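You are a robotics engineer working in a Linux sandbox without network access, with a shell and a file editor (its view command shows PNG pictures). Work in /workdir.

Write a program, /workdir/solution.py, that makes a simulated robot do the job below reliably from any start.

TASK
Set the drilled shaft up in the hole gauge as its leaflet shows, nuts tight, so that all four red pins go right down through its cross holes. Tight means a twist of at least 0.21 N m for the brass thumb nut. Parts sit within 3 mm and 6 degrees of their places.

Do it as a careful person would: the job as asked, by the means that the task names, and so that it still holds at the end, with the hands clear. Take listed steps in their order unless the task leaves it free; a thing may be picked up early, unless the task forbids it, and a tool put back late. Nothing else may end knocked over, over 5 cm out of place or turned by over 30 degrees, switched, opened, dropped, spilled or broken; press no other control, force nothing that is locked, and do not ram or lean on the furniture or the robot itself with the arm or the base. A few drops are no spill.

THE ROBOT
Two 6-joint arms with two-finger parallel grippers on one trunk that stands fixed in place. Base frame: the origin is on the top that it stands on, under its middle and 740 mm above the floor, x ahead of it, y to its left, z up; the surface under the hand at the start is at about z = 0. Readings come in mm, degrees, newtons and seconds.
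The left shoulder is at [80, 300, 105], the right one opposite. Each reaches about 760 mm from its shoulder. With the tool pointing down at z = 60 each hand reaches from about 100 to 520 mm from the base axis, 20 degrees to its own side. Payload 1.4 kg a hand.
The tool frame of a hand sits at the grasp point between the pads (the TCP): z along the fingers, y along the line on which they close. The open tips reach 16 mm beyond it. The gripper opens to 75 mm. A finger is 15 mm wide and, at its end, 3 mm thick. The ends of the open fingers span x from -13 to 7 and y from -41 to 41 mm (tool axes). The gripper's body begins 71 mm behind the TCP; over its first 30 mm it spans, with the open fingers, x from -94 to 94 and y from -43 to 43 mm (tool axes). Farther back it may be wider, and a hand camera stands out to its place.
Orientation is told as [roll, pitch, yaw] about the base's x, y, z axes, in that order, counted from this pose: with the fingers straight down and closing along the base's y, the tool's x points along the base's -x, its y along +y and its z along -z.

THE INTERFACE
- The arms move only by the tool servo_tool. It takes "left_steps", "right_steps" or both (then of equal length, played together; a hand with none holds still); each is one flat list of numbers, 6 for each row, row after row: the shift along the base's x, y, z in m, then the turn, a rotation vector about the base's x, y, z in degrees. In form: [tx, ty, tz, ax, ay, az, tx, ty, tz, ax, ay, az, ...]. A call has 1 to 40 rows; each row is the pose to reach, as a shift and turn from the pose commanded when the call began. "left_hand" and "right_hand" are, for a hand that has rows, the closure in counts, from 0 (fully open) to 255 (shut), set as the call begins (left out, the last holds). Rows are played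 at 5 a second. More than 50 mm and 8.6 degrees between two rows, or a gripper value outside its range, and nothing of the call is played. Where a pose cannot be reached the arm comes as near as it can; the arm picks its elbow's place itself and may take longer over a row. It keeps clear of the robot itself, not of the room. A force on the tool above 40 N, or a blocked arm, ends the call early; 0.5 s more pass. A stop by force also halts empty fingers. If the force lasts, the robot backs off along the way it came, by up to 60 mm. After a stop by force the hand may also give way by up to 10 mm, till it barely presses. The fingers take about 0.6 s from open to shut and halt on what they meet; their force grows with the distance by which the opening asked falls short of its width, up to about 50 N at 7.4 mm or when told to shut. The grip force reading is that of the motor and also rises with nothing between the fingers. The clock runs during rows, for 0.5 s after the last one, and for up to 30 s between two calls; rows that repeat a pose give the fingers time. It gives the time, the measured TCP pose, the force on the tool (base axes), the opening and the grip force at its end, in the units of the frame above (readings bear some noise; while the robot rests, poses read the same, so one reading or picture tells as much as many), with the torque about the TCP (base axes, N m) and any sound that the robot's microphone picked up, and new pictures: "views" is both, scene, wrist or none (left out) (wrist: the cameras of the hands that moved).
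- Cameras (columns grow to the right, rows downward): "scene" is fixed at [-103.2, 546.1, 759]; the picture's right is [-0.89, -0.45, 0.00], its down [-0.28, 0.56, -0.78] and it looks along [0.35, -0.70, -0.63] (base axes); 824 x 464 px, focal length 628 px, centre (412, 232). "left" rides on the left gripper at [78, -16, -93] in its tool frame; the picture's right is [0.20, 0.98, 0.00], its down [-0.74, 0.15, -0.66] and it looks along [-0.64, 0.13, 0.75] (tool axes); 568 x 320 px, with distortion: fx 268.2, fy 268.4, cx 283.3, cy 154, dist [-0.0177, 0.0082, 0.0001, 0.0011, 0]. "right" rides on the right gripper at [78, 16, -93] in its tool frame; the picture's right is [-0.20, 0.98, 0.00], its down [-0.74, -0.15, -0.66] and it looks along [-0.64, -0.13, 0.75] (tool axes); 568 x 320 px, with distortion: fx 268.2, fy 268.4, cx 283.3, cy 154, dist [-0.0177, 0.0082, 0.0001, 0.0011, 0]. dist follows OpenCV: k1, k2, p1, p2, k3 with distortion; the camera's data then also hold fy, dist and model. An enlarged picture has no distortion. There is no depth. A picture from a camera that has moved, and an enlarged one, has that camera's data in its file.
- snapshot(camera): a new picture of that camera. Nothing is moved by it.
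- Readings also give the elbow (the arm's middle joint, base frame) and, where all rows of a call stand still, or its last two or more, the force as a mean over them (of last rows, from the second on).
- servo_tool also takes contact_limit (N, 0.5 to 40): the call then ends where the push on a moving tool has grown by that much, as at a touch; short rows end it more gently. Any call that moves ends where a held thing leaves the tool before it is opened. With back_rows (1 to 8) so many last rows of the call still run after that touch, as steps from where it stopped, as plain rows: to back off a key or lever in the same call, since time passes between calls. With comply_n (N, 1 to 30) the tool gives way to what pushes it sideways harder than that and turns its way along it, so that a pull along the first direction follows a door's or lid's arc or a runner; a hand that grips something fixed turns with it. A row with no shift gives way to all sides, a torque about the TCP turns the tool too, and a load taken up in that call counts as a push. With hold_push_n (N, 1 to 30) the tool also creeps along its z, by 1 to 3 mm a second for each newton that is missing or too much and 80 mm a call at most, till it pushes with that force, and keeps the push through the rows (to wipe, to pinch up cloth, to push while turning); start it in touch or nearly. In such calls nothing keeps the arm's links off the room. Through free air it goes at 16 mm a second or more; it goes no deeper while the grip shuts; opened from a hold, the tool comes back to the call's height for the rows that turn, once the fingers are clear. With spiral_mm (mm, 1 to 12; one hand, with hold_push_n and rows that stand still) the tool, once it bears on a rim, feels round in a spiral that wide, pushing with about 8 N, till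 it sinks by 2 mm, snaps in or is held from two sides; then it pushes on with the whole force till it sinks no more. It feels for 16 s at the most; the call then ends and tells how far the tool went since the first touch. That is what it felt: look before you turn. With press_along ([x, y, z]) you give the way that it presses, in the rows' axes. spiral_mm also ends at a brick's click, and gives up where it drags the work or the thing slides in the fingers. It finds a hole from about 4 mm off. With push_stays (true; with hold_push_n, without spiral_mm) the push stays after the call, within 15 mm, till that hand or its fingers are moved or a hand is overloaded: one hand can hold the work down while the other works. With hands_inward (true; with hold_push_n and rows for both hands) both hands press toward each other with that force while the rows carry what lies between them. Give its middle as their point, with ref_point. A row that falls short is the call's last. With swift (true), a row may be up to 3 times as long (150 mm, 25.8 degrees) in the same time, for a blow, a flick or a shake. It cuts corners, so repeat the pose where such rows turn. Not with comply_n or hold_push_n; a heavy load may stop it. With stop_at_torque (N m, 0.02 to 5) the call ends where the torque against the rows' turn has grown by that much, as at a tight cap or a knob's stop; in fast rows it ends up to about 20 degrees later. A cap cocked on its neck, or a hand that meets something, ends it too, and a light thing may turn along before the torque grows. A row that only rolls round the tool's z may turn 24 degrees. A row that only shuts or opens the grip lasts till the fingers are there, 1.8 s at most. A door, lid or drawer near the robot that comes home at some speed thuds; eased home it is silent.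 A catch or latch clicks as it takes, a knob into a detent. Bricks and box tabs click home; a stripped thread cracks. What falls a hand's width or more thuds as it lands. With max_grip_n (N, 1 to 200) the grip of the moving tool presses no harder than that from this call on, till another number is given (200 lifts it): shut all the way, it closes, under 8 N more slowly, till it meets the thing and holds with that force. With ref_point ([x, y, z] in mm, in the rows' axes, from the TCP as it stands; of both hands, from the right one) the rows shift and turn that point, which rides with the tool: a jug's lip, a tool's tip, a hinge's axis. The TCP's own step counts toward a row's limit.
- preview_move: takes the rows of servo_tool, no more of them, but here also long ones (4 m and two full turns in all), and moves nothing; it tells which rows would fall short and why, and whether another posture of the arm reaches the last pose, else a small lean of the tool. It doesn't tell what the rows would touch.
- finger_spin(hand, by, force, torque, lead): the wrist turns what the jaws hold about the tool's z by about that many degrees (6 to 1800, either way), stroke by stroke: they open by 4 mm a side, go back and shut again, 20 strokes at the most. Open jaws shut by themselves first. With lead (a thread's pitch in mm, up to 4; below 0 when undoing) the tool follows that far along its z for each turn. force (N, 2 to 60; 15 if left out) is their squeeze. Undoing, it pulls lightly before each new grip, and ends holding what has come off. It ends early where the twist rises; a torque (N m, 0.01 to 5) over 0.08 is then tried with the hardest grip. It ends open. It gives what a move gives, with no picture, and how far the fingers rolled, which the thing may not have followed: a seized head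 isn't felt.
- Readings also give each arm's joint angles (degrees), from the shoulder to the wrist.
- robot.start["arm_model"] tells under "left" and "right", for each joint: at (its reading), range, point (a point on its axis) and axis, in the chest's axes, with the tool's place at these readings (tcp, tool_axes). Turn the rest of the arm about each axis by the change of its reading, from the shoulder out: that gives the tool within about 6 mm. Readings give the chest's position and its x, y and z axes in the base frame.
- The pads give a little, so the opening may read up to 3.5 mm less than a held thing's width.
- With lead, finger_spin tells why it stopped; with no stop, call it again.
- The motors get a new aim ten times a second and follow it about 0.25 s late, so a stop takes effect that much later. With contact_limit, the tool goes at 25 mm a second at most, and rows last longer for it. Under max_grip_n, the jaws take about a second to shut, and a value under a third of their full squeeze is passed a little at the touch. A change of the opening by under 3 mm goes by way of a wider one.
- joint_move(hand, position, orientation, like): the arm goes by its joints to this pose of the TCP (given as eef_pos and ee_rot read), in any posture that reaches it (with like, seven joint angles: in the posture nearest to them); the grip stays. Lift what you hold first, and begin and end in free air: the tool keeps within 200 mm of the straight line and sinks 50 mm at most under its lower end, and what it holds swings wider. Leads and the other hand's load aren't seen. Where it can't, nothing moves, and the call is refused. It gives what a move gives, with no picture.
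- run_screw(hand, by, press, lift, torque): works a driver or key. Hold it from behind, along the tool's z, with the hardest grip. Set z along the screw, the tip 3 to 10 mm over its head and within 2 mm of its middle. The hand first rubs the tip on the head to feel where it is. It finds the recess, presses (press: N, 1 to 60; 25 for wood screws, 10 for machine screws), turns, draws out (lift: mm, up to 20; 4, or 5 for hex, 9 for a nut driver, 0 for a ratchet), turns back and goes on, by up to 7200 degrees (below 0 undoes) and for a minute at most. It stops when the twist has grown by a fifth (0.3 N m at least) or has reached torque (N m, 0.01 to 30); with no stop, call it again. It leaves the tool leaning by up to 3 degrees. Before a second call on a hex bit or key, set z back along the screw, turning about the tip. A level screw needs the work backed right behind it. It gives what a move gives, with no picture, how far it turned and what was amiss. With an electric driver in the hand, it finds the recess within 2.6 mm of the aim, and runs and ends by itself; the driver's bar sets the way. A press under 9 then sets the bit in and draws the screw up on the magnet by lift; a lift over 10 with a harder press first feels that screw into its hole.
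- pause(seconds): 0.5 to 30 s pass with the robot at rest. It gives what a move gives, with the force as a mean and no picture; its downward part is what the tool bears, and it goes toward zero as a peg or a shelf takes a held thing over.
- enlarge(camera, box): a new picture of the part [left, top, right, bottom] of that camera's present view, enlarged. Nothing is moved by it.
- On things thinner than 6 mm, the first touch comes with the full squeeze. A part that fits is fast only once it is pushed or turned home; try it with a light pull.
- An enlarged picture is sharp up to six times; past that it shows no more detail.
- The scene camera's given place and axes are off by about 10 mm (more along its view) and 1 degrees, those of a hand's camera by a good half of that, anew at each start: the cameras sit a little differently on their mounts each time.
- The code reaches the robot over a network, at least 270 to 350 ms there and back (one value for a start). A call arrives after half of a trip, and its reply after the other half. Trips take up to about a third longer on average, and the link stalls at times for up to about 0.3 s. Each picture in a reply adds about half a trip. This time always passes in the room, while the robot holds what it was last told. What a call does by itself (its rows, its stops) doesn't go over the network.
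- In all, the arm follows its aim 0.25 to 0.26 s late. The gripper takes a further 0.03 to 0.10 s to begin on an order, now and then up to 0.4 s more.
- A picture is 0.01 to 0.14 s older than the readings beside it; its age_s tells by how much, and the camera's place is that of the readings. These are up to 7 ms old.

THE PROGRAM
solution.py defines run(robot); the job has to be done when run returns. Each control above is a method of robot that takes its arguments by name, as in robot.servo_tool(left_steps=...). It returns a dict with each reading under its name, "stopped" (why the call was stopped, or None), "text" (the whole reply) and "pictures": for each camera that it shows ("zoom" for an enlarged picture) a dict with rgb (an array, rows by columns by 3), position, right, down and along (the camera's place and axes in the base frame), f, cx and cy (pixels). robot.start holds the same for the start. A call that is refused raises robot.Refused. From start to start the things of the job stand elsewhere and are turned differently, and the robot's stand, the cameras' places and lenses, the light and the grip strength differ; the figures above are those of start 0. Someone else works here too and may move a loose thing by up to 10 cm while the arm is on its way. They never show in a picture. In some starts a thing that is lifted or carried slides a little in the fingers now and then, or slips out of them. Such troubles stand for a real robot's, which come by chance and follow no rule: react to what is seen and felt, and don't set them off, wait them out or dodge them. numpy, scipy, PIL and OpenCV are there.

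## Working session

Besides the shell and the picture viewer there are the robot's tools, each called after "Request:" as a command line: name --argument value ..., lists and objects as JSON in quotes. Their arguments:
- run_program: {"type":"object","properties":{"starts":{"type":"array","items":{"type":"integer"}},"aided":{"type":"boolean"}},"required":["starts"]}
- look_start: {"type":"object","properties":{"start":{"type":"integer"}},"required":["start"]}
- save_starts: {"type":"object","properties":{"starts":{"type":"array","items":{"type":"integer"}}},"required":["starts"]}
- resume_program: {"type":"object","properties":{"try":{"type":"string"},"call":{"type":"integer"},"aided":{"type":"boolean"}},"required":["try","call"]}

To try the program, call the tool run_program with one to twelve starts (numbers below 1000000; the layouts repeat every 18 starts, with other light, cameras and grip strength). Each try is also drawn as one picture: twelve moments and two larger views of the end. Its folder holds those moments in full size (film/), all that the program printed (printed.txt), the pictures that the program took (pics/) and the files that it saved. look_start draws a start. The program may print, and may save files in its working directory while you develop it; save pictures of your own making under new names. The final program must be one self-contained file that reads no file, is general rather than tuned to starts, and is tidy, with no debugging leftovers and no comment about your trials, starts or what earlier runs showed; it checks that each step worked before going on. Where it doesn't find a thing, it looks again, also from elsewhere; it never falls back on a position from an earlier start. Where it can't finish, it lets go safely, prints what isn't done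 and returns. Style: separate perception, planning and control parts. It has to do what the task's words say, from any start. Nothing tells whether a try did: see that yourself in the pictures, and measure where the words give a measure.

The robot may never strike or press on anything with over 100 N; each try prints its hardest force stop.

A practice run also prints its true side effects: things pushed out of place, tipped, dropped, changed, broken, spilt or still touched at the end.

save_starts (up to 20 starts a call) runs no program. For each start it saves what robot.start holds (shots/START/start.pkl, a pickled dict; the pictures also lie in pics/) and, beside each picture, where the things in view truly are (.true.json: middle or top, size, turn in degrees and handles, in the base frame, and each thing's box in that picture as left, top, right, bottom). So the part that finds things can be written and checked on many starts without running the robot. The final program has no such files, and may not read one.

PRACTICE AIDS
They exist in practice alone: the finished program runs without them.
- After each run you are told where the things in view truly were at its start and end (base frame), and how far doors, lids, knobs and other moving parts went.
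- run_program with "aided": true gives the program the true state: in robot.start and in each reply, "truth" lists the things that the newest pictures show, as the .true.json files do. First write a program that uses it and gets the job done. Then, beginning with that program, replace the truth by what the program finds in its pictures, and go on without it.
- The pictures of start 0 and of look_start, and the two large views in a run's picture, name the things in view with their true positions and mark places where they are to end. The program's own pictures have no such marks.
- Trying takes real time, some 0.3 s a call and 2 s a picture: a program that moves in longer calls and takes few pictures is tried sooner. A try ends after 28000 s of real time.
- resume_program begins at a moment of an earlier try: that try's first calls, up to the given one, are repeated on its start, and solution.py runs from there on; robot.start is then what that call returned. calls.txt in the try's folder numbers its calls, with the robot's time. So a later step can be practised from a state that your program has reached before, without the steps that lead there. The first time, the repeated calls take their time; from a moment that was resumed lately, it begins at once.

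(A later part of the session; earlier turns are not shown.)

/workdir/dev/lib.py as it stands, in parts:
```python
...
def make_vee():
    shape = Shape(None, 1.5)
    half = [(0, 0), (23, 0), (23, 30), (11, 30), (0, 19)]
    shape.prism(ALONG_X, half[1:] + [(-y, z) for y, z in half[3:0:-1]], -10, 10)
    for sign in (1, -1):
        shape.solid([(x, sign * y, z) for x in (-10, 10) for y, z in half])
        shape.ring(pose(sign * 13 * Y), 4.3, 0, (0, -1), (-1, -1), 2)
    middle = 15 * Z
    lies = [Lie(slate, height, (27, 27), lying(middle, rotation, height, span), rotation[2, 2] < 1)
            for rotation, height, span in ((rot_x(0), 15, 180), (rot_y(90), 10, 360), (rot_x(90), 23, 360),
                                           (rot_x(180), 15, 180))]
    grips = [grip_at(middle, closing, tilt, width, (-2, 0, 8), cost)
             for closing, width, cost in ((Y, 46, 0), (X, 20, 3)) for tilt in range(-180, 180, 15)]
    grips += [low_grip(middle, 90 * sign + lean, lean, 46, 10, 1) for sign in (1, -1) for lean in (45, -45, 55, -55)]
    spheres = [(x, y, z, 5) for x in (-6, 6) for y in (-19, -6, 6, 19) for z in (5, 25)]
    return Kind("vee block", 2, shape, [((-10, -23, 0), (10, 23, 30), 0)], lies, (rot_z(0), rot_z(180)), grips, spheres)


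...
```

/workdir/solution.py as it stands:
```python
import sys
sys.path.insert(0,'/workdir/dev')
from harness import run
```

```bash
cd /workdir/dev; sed -n '1,330p' src/20_shape.py
```

```text
# ======================================================================================
# Perception: shapes, pictures and the fitting of shapes to edges
# ======================================================================================

def hues(colours):
    """Red less green and green less blue, in hundredths of the brightness."""
    r, g, b = np.moveaxis(colours, -1, 0)
    return 100 * (r - g) / (r + g + b + 30), 100 * (g - b) / (r + g + b + 30)


def teal(colours):
    return ramp(-hues(colours)[0], 2.5, 8)


def red(colours):
    warm, yellowish = hues(colours)
    return ramp(warm - np.abs(yellowish), 5, 13)


def yellow(colours):
    return ramp(hues(colours)[1], 1.5, 6)


def wood(colours):
    return ramp(hues(colours)[1], 1.2, 3.5)


def unwooden(colours):
    return 1 - wood(colours)


def slate(colours):
    warm, yellowish = hues(colours)
    return ramp(-yellowish, 0.8, 2.2) * ramp(warm, -6, -3)


def brass(colours):
    bright = ramp(colours.mean(-1) / np.median(colours.mean(-1)), 1.15, 1.4)
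    return np.maximum(yellow(colours), bright * (1 - teal(colours)))


def gleam(colours):
    """Narrow streaks of a picture that are brighter than what lies beside them."""
    return ramp(cv2.morphologyEx(colours.mean(-1), cv2.MORPH_TOPHAT, np.ones((15, 15))), 8, 30)


def lit(colours):
    return ramp(colours.mean(-1), 40, 120)


OUTLINE_TINTS = [None, teal, red, yellow, lit]


class Shape:
    """The edges that a rigid thing shows, and the convex solids with which it hides others."""

    def __init__(self, tint=None, pitch=2.0, roughness=0.4):
        self.tint, self.pitch, self.roughness = OUTLINE_TINTS.index(tint), pitch, roughness
        self.creases = np.empty((0, 14))    # point, tangent, two face normals, weight, tint
        self.cones, self.solids, self.corners = [], [], np.empty((0, 3))

    def add(self, points, tangents, normal_a, normal_b, weight, tinted):
        columns = [np.broadcast_to(c, points.shape) for c in (points, tangents, normal_a, normal_b)]
        flags = np.broadcast_to([weight, tinted * self.tint], (len(points), 2))
        self.creases = np.vstack([self.creases, np.hstack(columns + [flags])])

    def _shares(self, length, least=2):
        count = max(least, int(length / self.pitch + 0.37))
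        return (np.arange(count)[:, None] + 0.5) / count

    def edge(self, a, b, normal_a, normal_b, weight=1.0):
        a, b = np.asarray(a, float), np.asarray(b, float)
        trim = min(0.8 / norm(b - a), 0.2)
        shares = trim + (1 - 2 * trim) * self._shares(norm(b - a))
        self.add(a + shares * (b - a), unit(b - a), unit(normal_a), unit(normal_b), weight, True)

    def ring(self, frame, radius, height, normal_a, normal_b, weight=1.0, tinted=False):
        """A circle about frame's z; its faces' normals are given as (radial, axial)."""
        angles = 2 * np.pi * self._shares(2 * np.pi * radius, 12)
        radial = np.cos(angles) * frame[:3, 0] + np.sin(angles) * frame[:3, 1]
        axis = frame[:3, 2]
        normals = [unit(n[0] * radial + n[1] * axis) for n in (normal_a, normal_b)]
        self.add(frame[:3, 3] + radius * radial + height * axis, np.cross(axis, radial), *normals, weight, tinted)

    def solid(self, corners):
        corners = np.asarray(corners, float)
        planes = ConvexHull(corners).equations
        self.solids.append(planes[np.unique(planes.round(4), axis=0, return_index=True)[1]])
        self.corners = np.vstack([self.corners, corners])

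    def prism(self, frame, outline, low, high, weight=1.0):
        """Edges of an anticlockwise outline drawn out along frame's z."""
        outline = np.asarray(outline, float)
        axis = frame[:3, 2]
        bottom, top = (carry(frame, np.c_[outline, np.full(len(outline), h)]) for h in (low, high))
        normals = unit(np.cross(np.roll(bottom, -1, axis=0) - bottom, axis))
        for i in range(len(outline)):
            self.edge(bottom[i - 1], bottom[i], normals[i - 1], -axis, weight)
            self.edge(top[i - 1], top[i], normals[i - 1], axis, weight)
            self.edge(bottom[i], top[i], normals[i - 1], normals[i], weight)

    def block(self, low, high, foot=1.0):
        """A box; foot weighs its lower edges, which shadows blur where it stands on something."""
        first = len(self.creases)
        self.prism(pose(), [(low[0], low[1]), (high[0], low[1]), (high[0], high[1]), (low[0], high[1])],
                   low[2], high[2])
        added = self.creases[first:]
        added[added[:, 2] < low[2] + 0.01, 12] *= foot
        self.solid(list(itertools.product(*zip(low, high))))

    def lathe(self, frame, profile, weight=1.0, tinted=False):
        """A body of revolution; the profile runs upward as (radius, height) from axis to axis."""
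        profile = np.asarray(profile, float)
        steps = np.diff(profile, axis=0)
        normals = unit(np.c_[steps[:, 1], -steps[:, 0]])
        for i, (radius, height) in enumerate(profile[1:-1]):
            hollow = steps[i, 0] * steps[i + 1, 1] < steps[i, 1] * steps[i + 1, 0]
            self.ring(frame, radius, height, normals[i], normals[i + 1], weight * (0.3 if hollow else 1),
                      tinted and not hollow)
        angles = np.radians(np.arange(0, 360, 30.0))
        for (r0, z0), (r1, z1) in zip(profile[:-1], profile[1:]):
            if z1 - z0 > 1.6:
                self.cones.append((frame, r0, z0, r1, z1, weight, tinted * self.tint))
                self.solid(carry(frame, [(r * np.cos(a), r * np.sin(a), z)
                                         for r, z in ((max(r0, 0.1), z0), (max(r1, 0.1), z1)) for a in angles]))

    def join(self, other, frame):
        creases = other.creases.copy()
        creases[:, :12] = (creases[:, :12].reshape(-1, 3) @ frame[:3, :3].T).reshape(-1, 12)
        creases[:, :3] += frame[:3, 3]
        self.creases = np.vstack([self.creases, creases])
        self.cones += [(frame @ cone[0],) + cone[1:] for cone in other.cones]
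        self.solids += [planes @ inverse(frame) for planes in other.solids]
        self.corners = np.vstack([self.corners, carry(frame, other.corners)])

    def edges_from(self, eye):
        """Rows of point, tangent, outward direction, weight and the tint that ends there."""
        c = self.creases
        view = unit(eye - c[:, :3])
        facing = np.c_[np.sum(view * c[:, 6:9], 1), np.sum(view * c[:, 9:12], 1)]
        outline = facing.min(1) < 0.02
        rows = [np.c_[c[:, :6], c[:, 6:9] + c[:, 9:12], c[:, 12] * np.where(outline, 1, 0.5),
                      c[:, 13] * outline][facing.max(1) > 0.02]]
        for frame, r0, z0, r1, z1, weight, tint in self.cones:
            ex, ey, ez = carry(inverse(frame), eye)
            cosine = (r0 + (r1 - r0) / (z1 - z0) * (ez - z0)) / max(np.hypot(ex, ey), 1e-6)
            if abs(cosine) >= 1:
                continue
            shares = 0.05 + 0.9 * self._shares(z1 - z0)
            for angle in np.arctan2(ey, ex) + np.array([-1, 1]) * np.arccos(cosine):
                radial = np.cos(angle) * frame[:3, 0] + np.sin(angle) * frame[:3, 1]
                a, b = (frame[:3, 3] + r * radial + z * frame[:3, 2] for r, z in ((r0, z0), (r1, z1)))
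                rest = np.r_[unit(b - a), radial, weight, tint]
                rows.append(np.c_[a + shares * (b - a), np.tile(rest, (len(shares), 1))])
        return np.vstack(rows)

    def hides(self, eye, points, margin):
        """Which points (in the shape's own frame) lie behind it, grown by margin, as seen from eye."""
        hidden = np.zeros(len(points), bool)
        rays = points - eye
        for planes in self.solids:
            rate = rays @ planes[:, :3].T
            rate[np.abs(rate) < 1e-9] = 1e-9
            share = (margin - planes[:, 3] - planes[:, :3] @ eye) / rate
            enter = np.where(rate < 0, share, 0).max(1)
            hidden |= enter < np.where(rate > 0, share, 1).min(1)
        return hidden


class Picture:
    """A picture with its lens; points are given in the camera's axes (right, down, along)."""

    def __init__(self, data, cast=np.ones(3)):
        self.rgb = np.minimum(np.asarray(data["rgb"])[..., :3] / cast, 255 / max(cast)).astype(np.float32)
        self.size = np.array(self.rgb.shape[1::-1])
        self.focal = np.array([data["f"], data.get("fy", data["f"])], float)
        self.centre = np.array([data["cx"], data["cy"]], float) - 0.5
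        self.dist = np.asarray(data.get("dist", np.zeros(5)), float)

    def colour_cast(self):
        """The camera's colour gains, taking most of the picture for grey."""
        pixels = cv2.blur(self.rgb, (5, 5)).reshape(-1, 3)
        pixels = pixels[(pixels.min(1) > 25) & (pixels.max(1) < 245)]
        return np.median(pixels / pixels.mean(1, keepdims=True), axis=0)

    def _distort(self, flat):
        k1, k2, p1, p2, k3 = self.dist
        x, y = flat[..., 0], flat[..., 1]
        r2 = np.minimum(x * x + y * y, 3.0)
        scale = 1 + r2 * (k1 + r2 * (k2 + r2 * k3))
        return np.stack([x * scale + 2 * p1 * x * y + p2 * (r2 + 2 * x * x),
                         y * scale + p1 * (r2 + 2 * y * y) + 2 * p2 * x * y], -1)

    def project(self, points):
        points = np.asarray(points, float)
        flat = np.clip(points[..., :2] / np.maximum(points[..., 2:], 1e-3), -9, 9)
        return self._distort(flat) * self.focal + self.centre

    def rays(self, pixels):
        flat = bent = (np.asarray(pixels, float) - self.centre) / self.focal
        for _ in range(3):
            flat = flat + bent - self._distort(flat)
        return np.concatenate([flat, np.ones_like(flat[..., :1])], -1)

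    def contains(self, pixels, border=0):
        return np.all((pixels >= border) & (pixels <= self.size - 1 - border), axis=-1)

    def sample(self, pixels):
        pixels = np.asarray(pixels, np.float32)
        return cv2.remap(self.rgb, pixels[..., 0], pixels[..., 1], cv2.INTER_LINEAR, borderMode=cv2.BORDER_REPLICATE)


def mean_picture(pictures):
    mean = copy.copy(pictures[0])
    mean.rgb = np.mean([picture.rgb for picture in pictures], axis=0)
    return mean


class Fit:
    """A shape's pose, the share and the weight of its edges that a picture bears out, and the share in sight."""

    def __init__(self, place, score=0.0, support=0.0, seen=0.0):
        self.pose, self.score, self.support, self.seen = place, score, support, seen

    @property
    def merit(self):
        return self.support * self.score


class EdgeMatches:
    """For the visible edge points of a shape, the strongest picture edges across each of them."""

    CANDIDATES = 3

    def __init__(self, shape, place, pictures, covers, reach):
        eye = inverse(place)[:3, 3]
        edges = shape.edges_from(eye)
        points = carry(place, edges[:, :3])
        free = ~shape.hides(eye, edges[:, :3], -0.3) & (points[:, 2] > 15)
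        total = max(edges[free, 9].sum(), 1e-6)
        for cover, cover_place, margin in covers:
            back = inverse(cover_place)
            free[free] = ~cover.hides(back[:3, 3], carry(back, points[free]), margin)
        parts = []
        for picture in sorted(pictures, key=lambda p: -p.focal[0]):
            inside = free & picture.contains(picture.project(points), 3)
            if inside.any():
                parts.append(self._search(place, picture, edges[inside], reach))
                free &= ~inside
        self.count = sum(len(part[0]) for part in parts)
        if self.count:
            (self.points, self.planes, self.offsets, self.strengths, self.weights, self.scales,
             self.spans) = (np.concatenate(column) for column in zip(*parts))
            self.seen = self.weights.sum() / total

    def _search(self, place, picture, edges, reach):
        points = carry(place, edges[:, :3])
        pixels = picture.project(points)
        along = unit(picture.project(carry(place, edges[:, :3] + 0.1 * edges[:, 3:6])) - pixels)
        across = along[:, ::-1] * (-1, 1)
        outward = picture.project(carry(place, edges[:, :3] + 0.1 * edges[:, 6:9])) - pixels
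        across *= np.where(np.sum(across * outward, 1) < 0, -1, 1)[:, None]
        scales = picture.focal[0] / points[:, 2]
        span = float(np.clip(reach * np.median(scales), 2.0, 120.0))
        step = max(0.5, span / 30)
        offsets = step * np.arange(-int(span / step) - 5, int(span / step) + 6)
        lines = pixels[:, None] + offsets[:, None] * across[:, None]
        colours = sum(picture.sample(lines + side * along[:, None]) for side in (-1.2, 0, 1.2)) / 3
        change = np.zeros(colours.shape[:2], np.float32)
        change[:, 2:-2] = np.linalg.norm(colours[:, 4:] + colours[:, 3:-1] - colours[:, 1:-3] - colours[:, :-4], axis=2)
        strength = change / (change + 30 + 0.15 * colours.mean(2))
        strength *= change > 9
        for index in np.unique(edges[edges[:, 10] > 0, 10]):
            rows = edges[:, 10] == index
            tint = OUTLINE_TINTS[int(index)](colours[rows])
            drop = (tint[:, :-10] + tint[:, 2:-8] - tint[:, 8:-2] - tint[:, 10:]) / 2
            strength[rows, 5:-5] *= np.clip(0.15 + 1.5 * drop, 0.03, 1)
        middle = change[:, 5:-5]
        before, after = change[:, 4:-6], change[:, 6:-4]
        peaks = np.where((middle >= before) & (middle > after) & picture.contains(lines[:, 5:-5], 1),
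                         strength[:, 5:-5], 0)
        best = np.argsort(-peaks, axis=1)[:, :self.CANDIDATES]
        fraction = 0.5 * (before - after) / np.minimum(before - 2 * middle + after, -1e-6)
        found = offsets[5:-5][best] + step * np.clip(np.take_along_axis(fraction, best, 1), -1, 1)
        # Each search line is turned into a plane through the eye, so that residuals need no lens.
        planes = unit(np.cross(points, edges[:, 3:6] @ place[:3, :3].T))
        per_pixel = np.sum(planes * (picture.rays(pixels + across) - picture.rays(pixels)), 1)
        planes /= np.where(np.abs(per_pixel) < 1e-9, 1e-9, per_pixel)[:, None]
        return (edges[:, :3], planes, found, np.take_along_axis(peaks, best, 1), edges[:, 9], scales,
                np.full(len(edges), span))

    def linearise(self, place):
        """Offsets of the shape's edges along the search lines, and their change with a small move."""
        points = carry(place, self.points)
        now = np.sum(self.planes * points, 1) / points[:, 2]
        slope = ((self.planes - now[:, None] * Z) / points[:, 2:]) @ place[:3, :3]
        return now, np.c_[slope, np.radians(np.cross(self.points, slope))]

    def weigh(self, now, width):
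        """Residuals to the likeliest candidates, and the belief in each of them."""
        misses = self.offsets - now[:, None]
        likely = self.strengths / (1 + (misses / width[:, None]) ** 2) ** 2
        best = likely.argmax(1)[:, None]
        return np.take_along_axis(misses, best, 1)[:, 0], likely.max(1)


def fit_shape(shape, guess, covariance, pictures, covers=(), reaches=(4, 2, 1, 0.5), begin=None):
    """Moves a shape from its guessed pose before the camera onto the edges in the pictures.

    covers lists (shape, pose, margin) of what may hide it; reaches are the search distances by round.
    """
    place = guess if begin is None else begin
    prior = np.linalg.inv(covariance)
    for reach in reaches:
        matches = EdgeMatches(shape, place, pictures, covers, reach)
        if matches.count < 6:
            return Fit(guess)
        for share in (0.8, 0.55, 0.35, 0.25):
            now, slopes = matches.linearise(place)
            width = np.maximum(share * matches.spans, 0.7)
            misses, belief = matches.weigh(now, width)
            weights = matches.weights * belief / (width ** 2 + (0.15 * matches.scales) ** 2)
            information = slopes.T @ (slopes * weights[:, None]) + prior
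            pull = slopes.T @ (weights * misses) - prior @ as_move(inverse(guess) @ place)
            place = place @ small_move(np.linalg.solve(information, pull))
    belief = matches.weigh(matches.linearise(place)[0], np.maximum(1.2, shape.roughness * matches.scales))[1]
    support = float(matches.weights @ np.minimum(belief / 0.4, 1))
    return Fit(place, support / matches.weights.sum(), support, matches.seen)
```

```bash
cd /workdir; awk '$1>=1000' runs/027_start52/log.txt | grep -E "search|TROUBLE| short |route" | sed 's/, /,/g; s/vee block/vee/' | cut -c1-135 | grep -B3 -A1 -E "TROUBLE|short" | awk '{k=$2 $3 $4 $5; if(c[k]++>2) next; print}' | head -32; grep -B2 -A3 -E " short r|no hand" runs/027_start44/log.txt | grep -v -E "gauge|load" | cut -c1-170 | head -20
```

```text
1077 search right [90.5,-622.6,23.0] {'vee': 1} #375
1086 search right [5.5,12.4,23.0] {'vee': 1} #379
1093    route -inf 18
1093 TROUBLE view the left arm finds no free way
1093 search left [0.5,62.4,10.0] {'vee': 1} None
--
1382 search left [18.0,69.9,10.0] {'vee': 1} #515
1385 search left [-7.0,17.4,15.0] {'vee': 1} #516
1385    route -inf 18
1385 TROUBLE view the left arm finds no free way
1385 search left [8.0,-200.1,15.0] {'vee': 1} None
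1385    route -inf 18
1385 TROUBLE view the left arm finds no free way
1385 search left [170.5,-717.6,15.0] {'vee': 1} None
1385 search left [330.0,-793.1,10.0] {'vee': 1} None
1385 search left [10.5,-142.6,23.0] {'vee': 1} None
1385 search left [290.0,-793.1,10.0] {'vee': 1} None
1385 search left [370.0,-793.1,10.0] {'vee': 1} None
1385 search left [330.0,-753.1,10.0] {'vee': 1} None
1385 search left [290.0,-753.1,10.0] {'vee': 1} None
1385 search left [330.0,-833.1,10.0] {'vee': 1} None
1385 search left [370.0,-753.1,10.0] {'vee': 1} None
1385 search left [410.0,-473.1,10.0] {'vee': 1} None
1385 search left [370.0,-833.1,10.0] {'vee': 1} None
1385 search left [140.5,-270.1,23.0] {'vee': 1} None
1419 search left [18.0,69.9,10.0] {'vee': 1} #517
1419 search left [245.5,-832.6,23.0] {'vee': 1} None
1419 search left [261.6,-182.7,33.0] {'vee': 1} None
1419 search left [65.5,-147.6,10.0] {'vee': 1} None
1419 search left [409.8,-346.0,24.3] {'vee': 1} None
1419 search left [290.0,-833.1,10.0] {'vee': 1} None
1419 search left [58.0,-640.1,10.0] {'vee': 1} None
1077 MOVE call 397 real 776 pin 4 left c82 from [  84. -121.    4.] tilt 36>-55 open 34>34 w14 short 0
1077    route 2 10
1099 short row 1 (row 1: the arm would meet the robot's body; short by 11.0 mm and 1.0 degrees) [106.6, 39.2, 60.2, 85.6, 119.8, -60.2]
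1099 TROUBLE the left arm fell short of a pose
1103 short row 2 (row 2: the arm would meet the robot's body; short by 7.0 mm and 2.0 degrees) [106.7, 39.2, 60.0, 85.3, 119.9, -60.1]
1103 TROUBLE the left arm fell short of a pose
1103 MOVE call 401 real 796 pin 3 right c88 from [  84. -121.    4.] tilt -29>62 open 34>34 w14 short 4
1127     confirm pin s0.89 v1.00 [81.9, -122.3, 8.1] 183.3 #194
--
1336     check pin s0.92 v0.83  [0.7, -0.5] #256
1336 MOVE call 488 real 977 pin 4 None
1336 TROUBLE no hand can bring in the pin
1342     confirm pin holder s1.00 v0.87 [338.2, -171.2, 2.3] 250.3 
1342     cand pin s0.52 v1.00 [386.5, -191.3, 35.0] 0.92 #257
1342     cand pin s0.92 v1.00 [382.9, -203.5, 9.0] 0.87 #258
```

```bash
cd /workdir; ls; ls dev dev/src; wc -l dev/src/*.py; cat dev/sol.sh; cat dev/build.py
```

```text
dev
pics
runs
shots
solution.py
start0
dev:
__pycache__
baseobs.pkl
build.py
dbg.py
e1.py
e2.py
e3.py
e4.py
ed.py
exp.py
f.sh
final.py
finger.pkl
finger2.pkl
harness.py
kin.py
kin0.py
lg.sh
lib.py
mont.py
nuts.pkl
self.pkl
self3.pkl
self6.pkl
sol.sh
src
src_013
src_015
src_017
t_arm.py
t_arm2.py
t_base.py
t_col.py
t_det.py
t_finger.py
t_finger0.py
t_finger2.py
t_g.py
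t_p2.py
t_p3.py
t_p4.py
t_parts.py
t_plan.py
t_q.py
t_r.py
t_r2.py
t_r3.py
t_self.py
t_self2.py
t_self3.py
t_self4.py
t_self5.py
t_self6.py
t_self7.py
t_show.py
truth.py
vw.py

dev/src:
00_head.py
10_geometry.py
20_shape.py
25_hand.py
30_parts.py
40_bench.py
50_routes.py
55_plan.py
60_control.py
70_job.py
    21 dev/src/00_head.py
   166 dev/src/10_geometry.py
   330 dev/src/20_shape.py
   155 dev/src/25_hand.py
   183 dev/src/30_parts.py
   400 dev/src/40_bench.py
   207 dev/src/50_routes.py
   211 dev/src/55_plan.py
   165 dev/src/60_control.py
   499 dev/src/70_job.py
  2337 total
#!/bin/bash
cd /workdir/dev; python3 build.py
if [ -z "$1" ]; then L="from harness import run"; else L="import harness; run=harness.resume('/workdir/runs/$1/state_$2.pkl')"; fi
printf "import sys\nsys.path.insert(0,'/workdir/dev')\n$L\n" > /workdir/solution.py
cd /workdir; python3 -c "import solution"
import glob,sys,re
src=''.join(open(f).read() for f in sorted(glob.glob('/workdir/dev/src/*.py'))).rstrip()+'\n'
open('/workdir/dev/lib.py','w').write(src)
final=''.join(l for l in src.splitlines(True) if '#DEV' not in l)
open('/workdir/dev/final.py','w').write(final)
```

```bash
cd /workdir/dev/src; cat 00_head.py 10_geometry.py 20_shape.py
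```

```text
"""Sets the drilled shaft up in the hole gauge, in the order of its leaflet.

Lengths are in mm and angles in degrees, unless a name says otherwise. A pose is a 4 x 4 matrix.
"""
import copy
import functools
import itertools
import re
from collections import Counter, namedtuple

import cv2
import numpy as np
from scipy.optimize import least_squares
from scipy.spatial import ConvexHull
from scipy.spatial.transform import Rotation

cv2.setNumThreads(1)

TRACE = []  #DEV
def trace(*a):  #DEV
    for f in TRACE: f(*a)  #DEV

# ======================================================================================
# Geometry and kinematics
# ======================================================================================

X, Y, Z = np.eye(3)
DOWN = np.diag([-1.0, 1.0, -1.0])       # tool axes with the fingers straight down
JOINT_LOW = np.array([-148.0, -88.0, 22.0, -88.0, 2.0, -118.0])     # the elbow is kept from going straight
JOINT_HIGH = np.array([173.0, 118.0, 175.0, 88.0, 178.0, 118.0])
SIDE = {"right": 1, "left": -1}


def rot_x(angle):
    c, s = np.cos(np.radians(angle)), np.sin(np.radians(angle))
    return np.array([[1, 0, 0], [0, c, -s], [0, s, c]])


def rot_y(angle):
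    c, s = np.cos(np.radians(angle)), np.sin(np.radians(angle))
    return np.array([[c, 0, s], [0, 1, 0], [-s, 0, c]])


def rot_z(angle):
    c, s = np.cos(np.radians(angle)), np.sin(np.radians(angle))
    return np.array([[c, -s, 0], [s, c, 0], [0, 0, 1]])


def turn(vector):
    """The rotation matrix of a rotation vector."""
    return cv2.Rodrigues(np.radians(np.asarray(vector, float)))[0]


def turn_vector(rotation):
    return Rotation.from_matrix(rotation).as_rotvec(degrees=True)


def unit(vector):
    vector = np.asarray(vector, float)
    return vector / np.maximum(np.linalg.norm(vector, axis=-1, keepdims=True), 1e-12)


def norm(vector):
    return float(np.linalg.norm(vector))


def ramp(value, low, high):
    return np.clip((value - low) / (high - low), 0, 1)


def angle_between(a, b):
    return float(np.degrees(np.arccos(np.clip(unit(a) @ unit(b), -1, 1))))


def swing(a, b):
    """The smallest rotation that takes direction a to direction b."""
    axis = np.cross(a, b)
    if norm(axis) < 1e-9:
        axis = np.cross(a, X if abs(unit(a)[0]) < 0.9 else Y)
    return turn(unit(axis) * angle_between(a, b))


def heading(vector):
    return float(np.degrees(np.arctan2(vector[1], vector[0])))


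def pose(position=(0, 0, 0), rotation=None):
    result = np.eye(4)
    result[:3, 3] = position
    if rotation is not None:
        result[:3, :3] = rotation
    return result


def inverse(frame):
    return pose(-frame[:3, :3].T @ frame[:3, 3], frame[:3, :3].T)


def carry(frame, points):
    """Points given in a frame, as seen from that frame's parent."""
    return np.asarray(points, float) @ frame[:3, :3].T + frame[:3, 3]


def shifted(frame, shift):
    return pose(shift) @ frame


def small_move(move):
    """The pose of six numbers: a shift, then a rotation vector."""
    return pose(move[:3], turn(move[3:]))


def as_move(frame):
    return np.r_[frame[:3, 3], turn_vector(frame[:3, :3])]


def blend(a, b, share):
    change = turn_vector(b[:3, :3] @ a[:3, :3].T)
    return pose(a[:3, 3] + share * (b[:3, 3] - a[:3, 3]), turn(share * change) @ a[:3, :3])


def spread(shift, angle, frame=None):
    """Covariance of a small move with these deviations along and about the axes of frame."""
    result = np.diag(np.r_[np.broadcast_to(shift, 3), np.broadcast_to(angle, 3)] ** 2.0)
    return result if frame is None else carry_spread(frame, result)


def carry_spread(frame, covariance):
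    """A covariance of small moves of frame, told in the axes of that frame's parent."""
    rotation, (x, y, z) = frame[:3, :3], np.radians(frame[:3, 3])
    adjoint = np.zeros((6, 6))
    adjoint[:3, :3] = adjoint[3:, 3:] = rotation
    adjoint[:3, 3:] = np.array([[0, -z, y], [z, 0, -x], [-y, x, 0]]) @ rotation
    return adjoint @ covariance @ adjoint.T


def line_distances(points, a, b):
    shares = np.clip((points - a) @ (b - a) / norm(b - a) ** 2, 0, 1)
    return np.linalg.norm(points - a - np.multiply.outer(shares, b - a), axis=-1)


def arm_frames(side, joints):
    """Poses of the shoulder, the elbow, the wrist's two joints and the tool."""
    sign = SIDE[side]
    rotation = rot_z(sign * joints[0])
    position = np.array([60.0, -300.0 * sign, 105.0]) + 20 * rotation[:, 0]
    frames = []
    for step, link in ((rot_y(joints[1]), (0, 0, 264)), (rot_y(joints[2] - 90), (245, 0, 60)),
                       (rot_y(joints[3] - 90), (0, 0, -74)),
                       (rot_x(sign * (90 - joints[4])) @ rot_z(-sign * joints[5]), (-44, 0, -166.3))):
        rotation = rotation @ step
        frames.append(pose(position, rotation))
        position = position + rotation @ link
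    return frames + [pose(position, rotation @ DOWN)]


def tool_pose(side, joints):
    return arm_frames(side, joints)[-1]


def solve_joints(side, tool):
    """The six joint angles for a tool pose, elbow up; None where the arm is too short."""
    sign = SIDE[side]
    wrist = carry(tool, (-44, 0, -166.3)) - (60, -300 * sign, 105)
    base = heading(wrist)
    m = rot_z(-base) @ tool[:3, :3] @ DOWN
    pitch, lean, roll = np.degrees([np.arctan2(m[0, 2], m[2, 2]), -np.arcsin(np.clip(m[1, 2], -1, 1)),
                                    np.arctan2(m[1, 0], m[1, 1])])
    ahead, _, up = rot_z(-base) @ wrist - 20 * X + rot_y(pitch) @ (74 * Z)
    upper, fore = 264.0, np.hypot(245, 60)
    cosine = (ahead ** 2 + up ** 2 - upper ** 2 - fore ** 2) / (2 * upper * fore)
    if abs(cosine) > 1:
        return None
    bend = np.arccos(cosine)
    shoulder = np.degrees(np.arctan2(ahead, up) - np.arctan2(fore * np.sin(bend), upper + fore * cosine))
    elbow = np.degrees(bend + np.arctan2(60, 245))
    return np.array([sign * base, shoulder, elbow, pitch - shoulder - elbow + 180, 90 - sign * lean, -sign * roll])


def joint_tops(joints):
    """The upper ends of the joints' ranges; the wrist gives less on an outstretched arm."""
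    return np.r_[JOINT_HIGH[:3], min(JOINT_HIGH[3], joints[2] + 48), JOINT_HIGH[4:]]


def joint_margin(joints):
    return float(min((joints - JOINT_LOW).min(), (joint_tops(joints) - joints).min()))


# ======================================================================================
# Perception: shapes, pictures and the fitting of shapes to edges
# ======================================================================================

def hues(colours):
    """Red less green and green less blue, in hundredths of the brightness."""
    r, g, b = np.moveaxis(colours, -1, 0)
    return 100 * (r - g) / (r + g + b + 30), 100 * (g - b) / (r + g + b + 30)


def teal(colours):
    return ramp(-hues(colours)[0], 2.5, 8)


def red(colours):
    warm, yellowish = hues(colours)
    return ramp(warm - np.abs(yellowish), 5, 13)


def yellow(colours):
    return ramp(hues(colours)[1], 1.5, 6)


def wood(colours):
    return ramp(hues(colours)[1], 1.2, 3.5)


def unwooden(colours):
    return 1 - wood(colours)


def slate(colours):
    warm, yellowish = hues(colours)
    return ramp(-yellowish, 0.8, 2.2) * ramp(warm, -6, -3)


def brass(colours):
    bright = ramp(colours.mean(-1) / np.median(colours.mean(-1)), 1.15, 1.4)
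    return np.maximum(yellow(colours), bright * (1 - teal(colours)))


def gleam(colours):
    """Narrow streaks of a picture that are brighter than what lies beside them."""
    return ramp(cv2.morphologyEx(colours.mean(-1), cv2.MORPH_TOPHAT, np.ones((15, 15))), 8, 30)


def lit(colours):
    return ramp(colours.mean(-1), 40, 120)


OUTLINE_TINTS = [None, teal, red, yellow, lit]


class Shape:
    """The edges that a rigid thing shows, and the convex solids with which it hides others."""

    def __init__(self, tint=None, pitch=2.0, roughness=0.4):
        self.tint, self.pitch, self.roughness = OUTLINE_TINTS.index(tint), pitch, roughness
        self.creases = np.empty((0, 14))    # point, tangent, two face normals, weight, tint
        self.cones, self.solids, self.corners = [], [], np.empty((0, 3))

    def add(self, points, tangents, normal_a, normal_b, weight, tinted):
        columns = [np.broadcast_to(c, points.shape) for c in (points, tangents, normal_a, normal_b)]
        flags = np.broadcast_to([weight, tinted * self.tint], (len(points), 2))
        self.creases = np.vstack([self.creases, np.hstack(columns + [flags])])

    def _shares(self, length, least=2):
        count = max(least, int(length / self.pitch + 0.37))
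        return (np.arange(count)[:, None] + 0.5) / count

    def edge(self, a, b, normal_a, normal_b, weight=1.0):
        a, b = np.asarray(a, float), np.asarray(b, float)
        trim = min(0.8 / norm(b - a), 0.2)
        shares = trim + (1 - 2 * trim) * self._shares(norm(b - a))
        self.add(a + shares * (b - a), unit(b - a), unit(normal_a), unit(normal_b), weight, True)

    def ring(self, frame, radius, height, normal_a, normal_b, weight=1.0, tinted=False):
        """A circle about frame's z; its faces' normals are given as (radial, axial)."""
        angles = 2 * np.pi * self._shares(2 * np.pi * radius, 12)
        radial = np.cos(angles) * frame[:3, 0] + np.sin(angles) * frame[:3, 1]
        axis = frame[:3, 2]
        normals = [unit(n[0] * radial + n[1] * axis) for n in (normal_a, normal_b)]
        self.add(frame[:3, 3] + radius * radial + height * axis, np.cross(axis, radial), *normals, weight, tinted)

    def solid(self, corners):
        corners = np.asarray(corners, float)
        planes = ConvexHull(corners).equations
        self.solids.append(planes[np.unique(planes.round(4), axis=0, return_index=True)[1]])
        self.corners = np.vstack([self.corners, corners])

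    def prism(self, frame, outline, low, high, weight=1.0):
        """Edges of an anticlockwise outline drawn out along frame's z."""
        outline = np.asarray(outline, float)
        axis = frame[:3, 2]
        bottom, top = (carry(frame, np.c_[outline, np.full(len(outline), h)]) for h in (low, high))
        normals = unit(np.cross(np.roll(bottom, -1, axis=0) - bottom, axis))
        for i in range(len(outline)):
            self.edge(bottom[i - 1], bottom[i], normals[i - 1], -axis, weight)
            self.edge(top[i - 1], top[i], normals[i - 1], axis, weight)
            self.edge(bottom[i], top[i], normals[i - 1], normals[i], weight)

    def block(self, low, high, foot=1.0):
        """A box; foot weighs its lower edges, which shadows blur where it stands on something."""
        first = len(self.creases)
        self.prism(pose(), [(low[0], low[1]), (high[0], low[1]), (high[0], high[1]), (low[0], high[1])],
                   low[2], high[2])
        added = self.creases[first:]
        added[added[:, 2] < low[2] + 0.01, 12] *= foot
        self.solid(list(itertools.product(*zip(low, high))))

    def lathe(self, frame, profile, weight=1.0, tinted=False):
        """A body of revolution; the profile runs upward as (radius, height) from axis to axis."""
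        profile = np.asarray(profile, float)
        steps = np.diff(profile, axis=0)
        normals = unit(np.c_[steps[:, 1], -steps[:, 0]])
        for i, (radius, height) in enumerate(profile[1:-1]):
            hollow = steps[i, 0] * steps[i + 1, 1] < steps[i, 1] * steps[i + 1, 0]
            self.ring(frame, radius, height, normals[i], normals[i + 1], weight * (0.3 if hollow else 1),
                      tinted and not hollow)
        angles = np.radians(np.arange(0, 360, 30.0))
        for (r0, z0), (r1, z1) in zip(profile[:-1], profile[1:]):
            if z1 - z0 > 1.6:
                self.cones.append((frame, r0, z0, r1, z1, weight, tinted * self.tint))
                self.solid(carry(frame, [(r * np.cos(a), r * np.sin(a), z)
                                         for r, z in ((max(r0, 0.1), z0), (max(r1, 0.1), z1)) for a in angles]))

    def join(self, other, frame):
        creases = other.creases.copy()
        creases[:, :12] = (creases[:, :12].reshape(-1, 3) @ frame[:3, :3].T).reshape(-1, 12)
        creases[:, :3] += frame[:3, 3]
        self.creases = np.vstack([self.creases, creases])
        self.cones += [(frame @ cone[0],) + cone[1:] for cone in other.cones]
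        self.solids += [planes @ inverse(frame) for planes in other.solids]
        self.corners = np.vstack([self.corners, carry(frame, other.corners)])

    def edges_from(self, eye):
        """Rows of point, tangent, outward direction, weight and the tint that ends there."""
        c = self.creases
        view = unit(eye - c[:, :3])
        facing = np.c_[np.sum(view * c[:, 6:9], 1), np.sum(view * c[:, 9:12], 1)]
        outline = facing.min(1) < 0.02
        rows = [np.c_[c[:, :6], c[:, 6:9] + c[:, 9:12], c[:, 12] * np.where(outline, 1, 0.5),
                      c[:, 13] * outline][facing.max(1) > 0.02]]
        for frame, r0, z0, r1, z1, weight, tint in self.cones:
            ex, ey, ez = carry(inverse(frame), eye)
            cosine = (r0 + (r1 - r0) / (z1 - z0) * (ez - z0)) / max(np.hypot(ex, ey), 1e-6)
            if abs(cosine) >= 1:
                continue
            shares = 0.05 + 0.9 * self._shares(z1 - z0)
            for angle in np.arctan2(ey, ex) + np.array([-1, 1]) * np.arccos(cosine):
                radial = np.cos(angle) * frame[:3, 0] + np.sin(angle) * frame[:3, 1]
                a, b = (frame[:3, 3] + r * radial + z * frame[:3, 2] for r, z in ((r0, z0), (r1, z1)))
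                rest = np.r_[unit(b - a), radial, weight, tint]
                rows.append(np.c_[a + shares * (b - a), np.tile(rest, (len(shares), 1))])
        return np.vstack(rows)

    def hides(self, eye, points, margin):
        """Which points (in the shape's own frame) lie behind it, grown by margin, as seen from eye."""
        hidden = np.zeros(len(points), bool)
        rays = points - eye
        for planes in self.solids:
            rate = rays @ planes[:, :3].T
            rate[np.abs(rate) < 1e-9] = 1e-9
            share = (margin - planes[:, 3] - planes[:, :3] @ eye) / rate
            enter = np.where(rate < 0, share, 0).max(1)
            hidden |= enter < np.where(rate > 0, share, 1).min(1)
        return hidden


class Picture:
    """A picture with its lens; points are given in the camera's axes (right, down, along)."""

    def __init__(self, data, cast=np.ones(3)):
        self.rgb = np.minimum(np.asarray(data["rgb"])[..., :3] / cast, 255 / max(cast)).astype(np.float32)
        self.size = np.array(self.rgb.shape[1::-1])
        self.focal = np.array([data["f"], data.get("fy", data["f"])], float)
        self.centre = np.array([data["cx"], data["cy"]], float) - 0.5
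        self.dist = np.asarray(data.get("dist", np.zeros(5)), float)

    def colour_cast(self):
        """The camera's colour gains, taking most of the picture for grey."""
        pixels = cv2.blur(self.rgb, (5, 5)).reshape(-1, 3)
        pixels = pixels[(pixels.min(1) > 25) & (pixels.max(1) < 245)]
        return np.median(pixels / pixels.mean(1, keepdims=True), axis=0)

    def _distort(self, flat):
        k1, k2, p1, p2, k3 = self.dist
        x, y = flat[..., 0], flat[..., 1]
        r2 = np.minimum(x * x + y * y, 3.0)
        scale = 1 + r2 * (k1 + r2 * (k2 + r2 * k3))
        return np.stack([x * scale + 2 * p1 * x * y + p2 * (r2 + 2 * x * x),
                         y * scale + p1 * (r2 + 2 * y * y) + 2 * p2 * x * y], -1)

    def project(self, points):
        points = np.asarray(points, float)
        flat = np.clip(points[..., :2] / np.maximum(points[..., 2:], 1e-3), -9, 9)
        return self._distort(flat) * self.focal + self.centre

    def rays(self, pixels):
        flat = bent = (np.asarray(pixels, float) - self.centre) / self.focal
        for _ in range(3):
            flat = flat + bent - self._distort(flat)
        return np.concatenate([flat, np.ones_like(flat[..., :1])], -1)

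    def contains(self, pixels, border=0):
        return np.all((pixels >= border) & (pixels <= self.size - 1 - border), axis=-1)

    def sample(self, pixels):
        pixels = np.asarray(pixels, np.float32)
        return cv2.remap(self.rgb, pixels[..., 0], pixels[..., 1], cv2.INTER_LINEAR, borderMode=cv2.BORDER_REPLICATE)


def mean_picture(pictures):
    mean = copy.copy(pictures[0])
    mean.rgb = np.mean([picture.rgb for picture in pictures], axis=0)
    return mean


class Fit:
    """A shape's pose, the share and the weight of its edges that a picture bears out, and the share in sight."""

    def __init__(self, place, score=0.0, support=0.0, seen=0.0):
        self.pose, self.score, self.support, self.seen = place, score, support, seen

    @property
    def merit(self):
        return self.support * self.score


class EdgeMatches:
    """For the visible edge points of a shape, the strongest picture edges across each of them."""

    CANDIDATES = 3

    def __init__(self, shape, place, pictures, covers, reach):
        eye = inverse(place)[:3, 3]
        edges = shape.edges_from(eye)
        points = carry(place, edges[:, :3])
        free = ~shape.hides(eye, edges[:, :3], -0.3) & (points[:, 2] > 15)
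        total = max(edges[free, 9].sum(), 1e-6)
        for cover, cover_place, margin in covers:
            back = inverse(cover_place)
            free[free] = ~cover.hides(back[:3, 3], carry(back, points[free]), margin)
        parts = []
        for picture in sorted(pictures, key=lambda p: -p.focal[0]):
            inside = free & picture.contains(picture.project(points), 3)
            if inside.any():
                parts.append(self._search(place, picture, edges[inside], reach))
                free &= ~inside
        self.count = sum(len(part[0]) for part in parts)
        if self.count:
            (self.points, self.planes, self.offsets, self.strengths, self.weights, self.scales,
             self.spans) = (np.concatenate(column) for column in zip(*parts))
            self.seen = self.weights.sum() / total

    def _search(self, place, picture, edges, reach):
        points = carry(place, edges[:, :3])
        pixels = picture.project(points)
        along = unit(picture.project(carry(place, edges[:, :3] + 0.1 * edges[:, 3:6])) - pixels)
        across = along[:, ::-1] * (-1, 1)
        outward = picture.project(carry(place, edges[:, :3] + 0.1 * edges[:, 6:9])) - pixels
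        across *= np.where(np.sum(across * outward, 1) < 0, -1, 1)[:, None]
        scales = picture.focal[0] / points[:, 2]
        span = float(np.clip(reach * np.median(scales), 2.0, 120.0))
        step = max(0.5, span / 30)
        offsets = step * np.arange(-int(span / step) - 5, int(span / step) + 6)
        lines = pixels[:, None] + offsets[:, None] * across[:, None]
        colours = sum(picture.sample(lines + side * along[:, None]) for side in (-1.2, 0, 1.2)) / 3
        change = np.zeros(colours.shape[:2], np.float32)
        change[:, 2:-2] = np.linalg.norm(colours[:, 4:] + colours[:, 3:-1] - colours[:, 1:-3] - colours[:, :-4], axis=2)
        strength = change / (change + 30 + 0.15 * colours.mean(2))
        strength *= change > 9
        for index in np.unique(edges[edges[:, 10] > 0, 10]):
            rows = edges[:, 10] == index
            tint = OUTLINE_TINTS[int(index)](colours[rows])
            drop = (tint[:, :-10] + tint[:, 2:-8] - tint[:, 8:-2] - tint[:, 10:]) / 2
            strength[rows, 5:-5] *= np.clip(0.15 + 1.5 * drop, 0.03, 1)
        middle = change[:, 5:-5]
        before, after = change[:, 4:-6], change[:, 6:-4]
        peaks = np.where((middle >= before) & (middle > after) & picture.contains(lines[:, 5:-5], 1),
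                         strength[:, 5:-5], 0)
        best = np.argsort(-peaks, axis=1)[:, :self.CANDIDATES]
        fraction = 0.5 * (before - after) / np.minimum(before - 2 * middle + after, -1e-6)
        found = offsets[5:-5][best] + step * np.clip(np.take_along_axis(fraction, best, 1), -1, 1)
        # Each search line is turned into a plane through the eye, so that residuals need no lens.
        planes = unit(np.cross(points, edges[:, 3:6] @ place[:3, :3].T))
        per_pixel = np.sum(planes * (picture.rays(pixels + across) - picture.rays(pixels)), 1)
        planes /= np.where(np.abs(per_pixel) < 1e-9, 1e-9, per_pixel)[:, None]
        return (edges[:, :3], planes, found, np.take_along_axis(peaks, best, 1), edges[:, 9], scales,
                np.full(len(edges), span))

    def linearise(self, place):
        """Offsets of the shape's edges along the search lines, and their change with a small move."""
        points = carry(place, self.points)
        now = np.sum(self.planes * points, 1) / points[:, 2]
        slope = ((self.planes - now[:, None] * Z) / points[:, 2:]) @ place[:3, :3]
        return now, np.c_[slope, np.radians(np.cross(self.points, slope))]

    def weigh(self, now, width):
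        """Residuals to the likeliest candidates, and the belief in each of them."""
        misses = self.offsets - now[:, None]
        likely = self.strengths / (1 + (misses / width[:, None]) ** 2) ** 2
        best = likely.argmax(1)[:, None]
        return np.take_along_axis(misses, best, 1)[:, 0], likely.max(1)


def fit_shape(shape, guess, covariance, pictures, covers=(), reaches=(4, 2, 1, 0.5), begin=None):
    """Moves a shape from its guessed pose before the camera onto the edges in the pictures.

    covers lists (shape, pose, margin) of what may hide it; reaches are the search distances by round.
    """
    place = guess if begin is None else begin
    prior = np.linalg.inv(covariance)
    for reach in reaches:
        matches = EdgeMatches(shape, place, pictures, covers, reach)
        if matches.count < 6:
            return Fit(guess)
        for share in (0.8, 0.55, 0.35, 0.25):
            now, slopes = matches.linearise(place)
            width = np.maximum(share * matches.spans, 0.7)
            misses, belief = matches.weigh(now, width)
            weights = matches.weights * belief / (width ** 2 + (0.15 * matches.scales) ** 2)
            information = slopes.T @ (slopes * weights[:, None]) + prior
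            pull = slopes.T @ (weights * misses) - prior @ as_move(inverse(guess) @ place)
            place = place @ small_move(np.linalg.solve(information, pull))
    belief = matches.weigh(matches.linearise(place)[0], np.maximum(1.2, shape.roughness * matches.scales))[1]
    support = float(matches.weights @ np.minimum(belief / 0.4, 1))
    return Fit(place, support / matches.weights.sum(), support, matches.seen)
```

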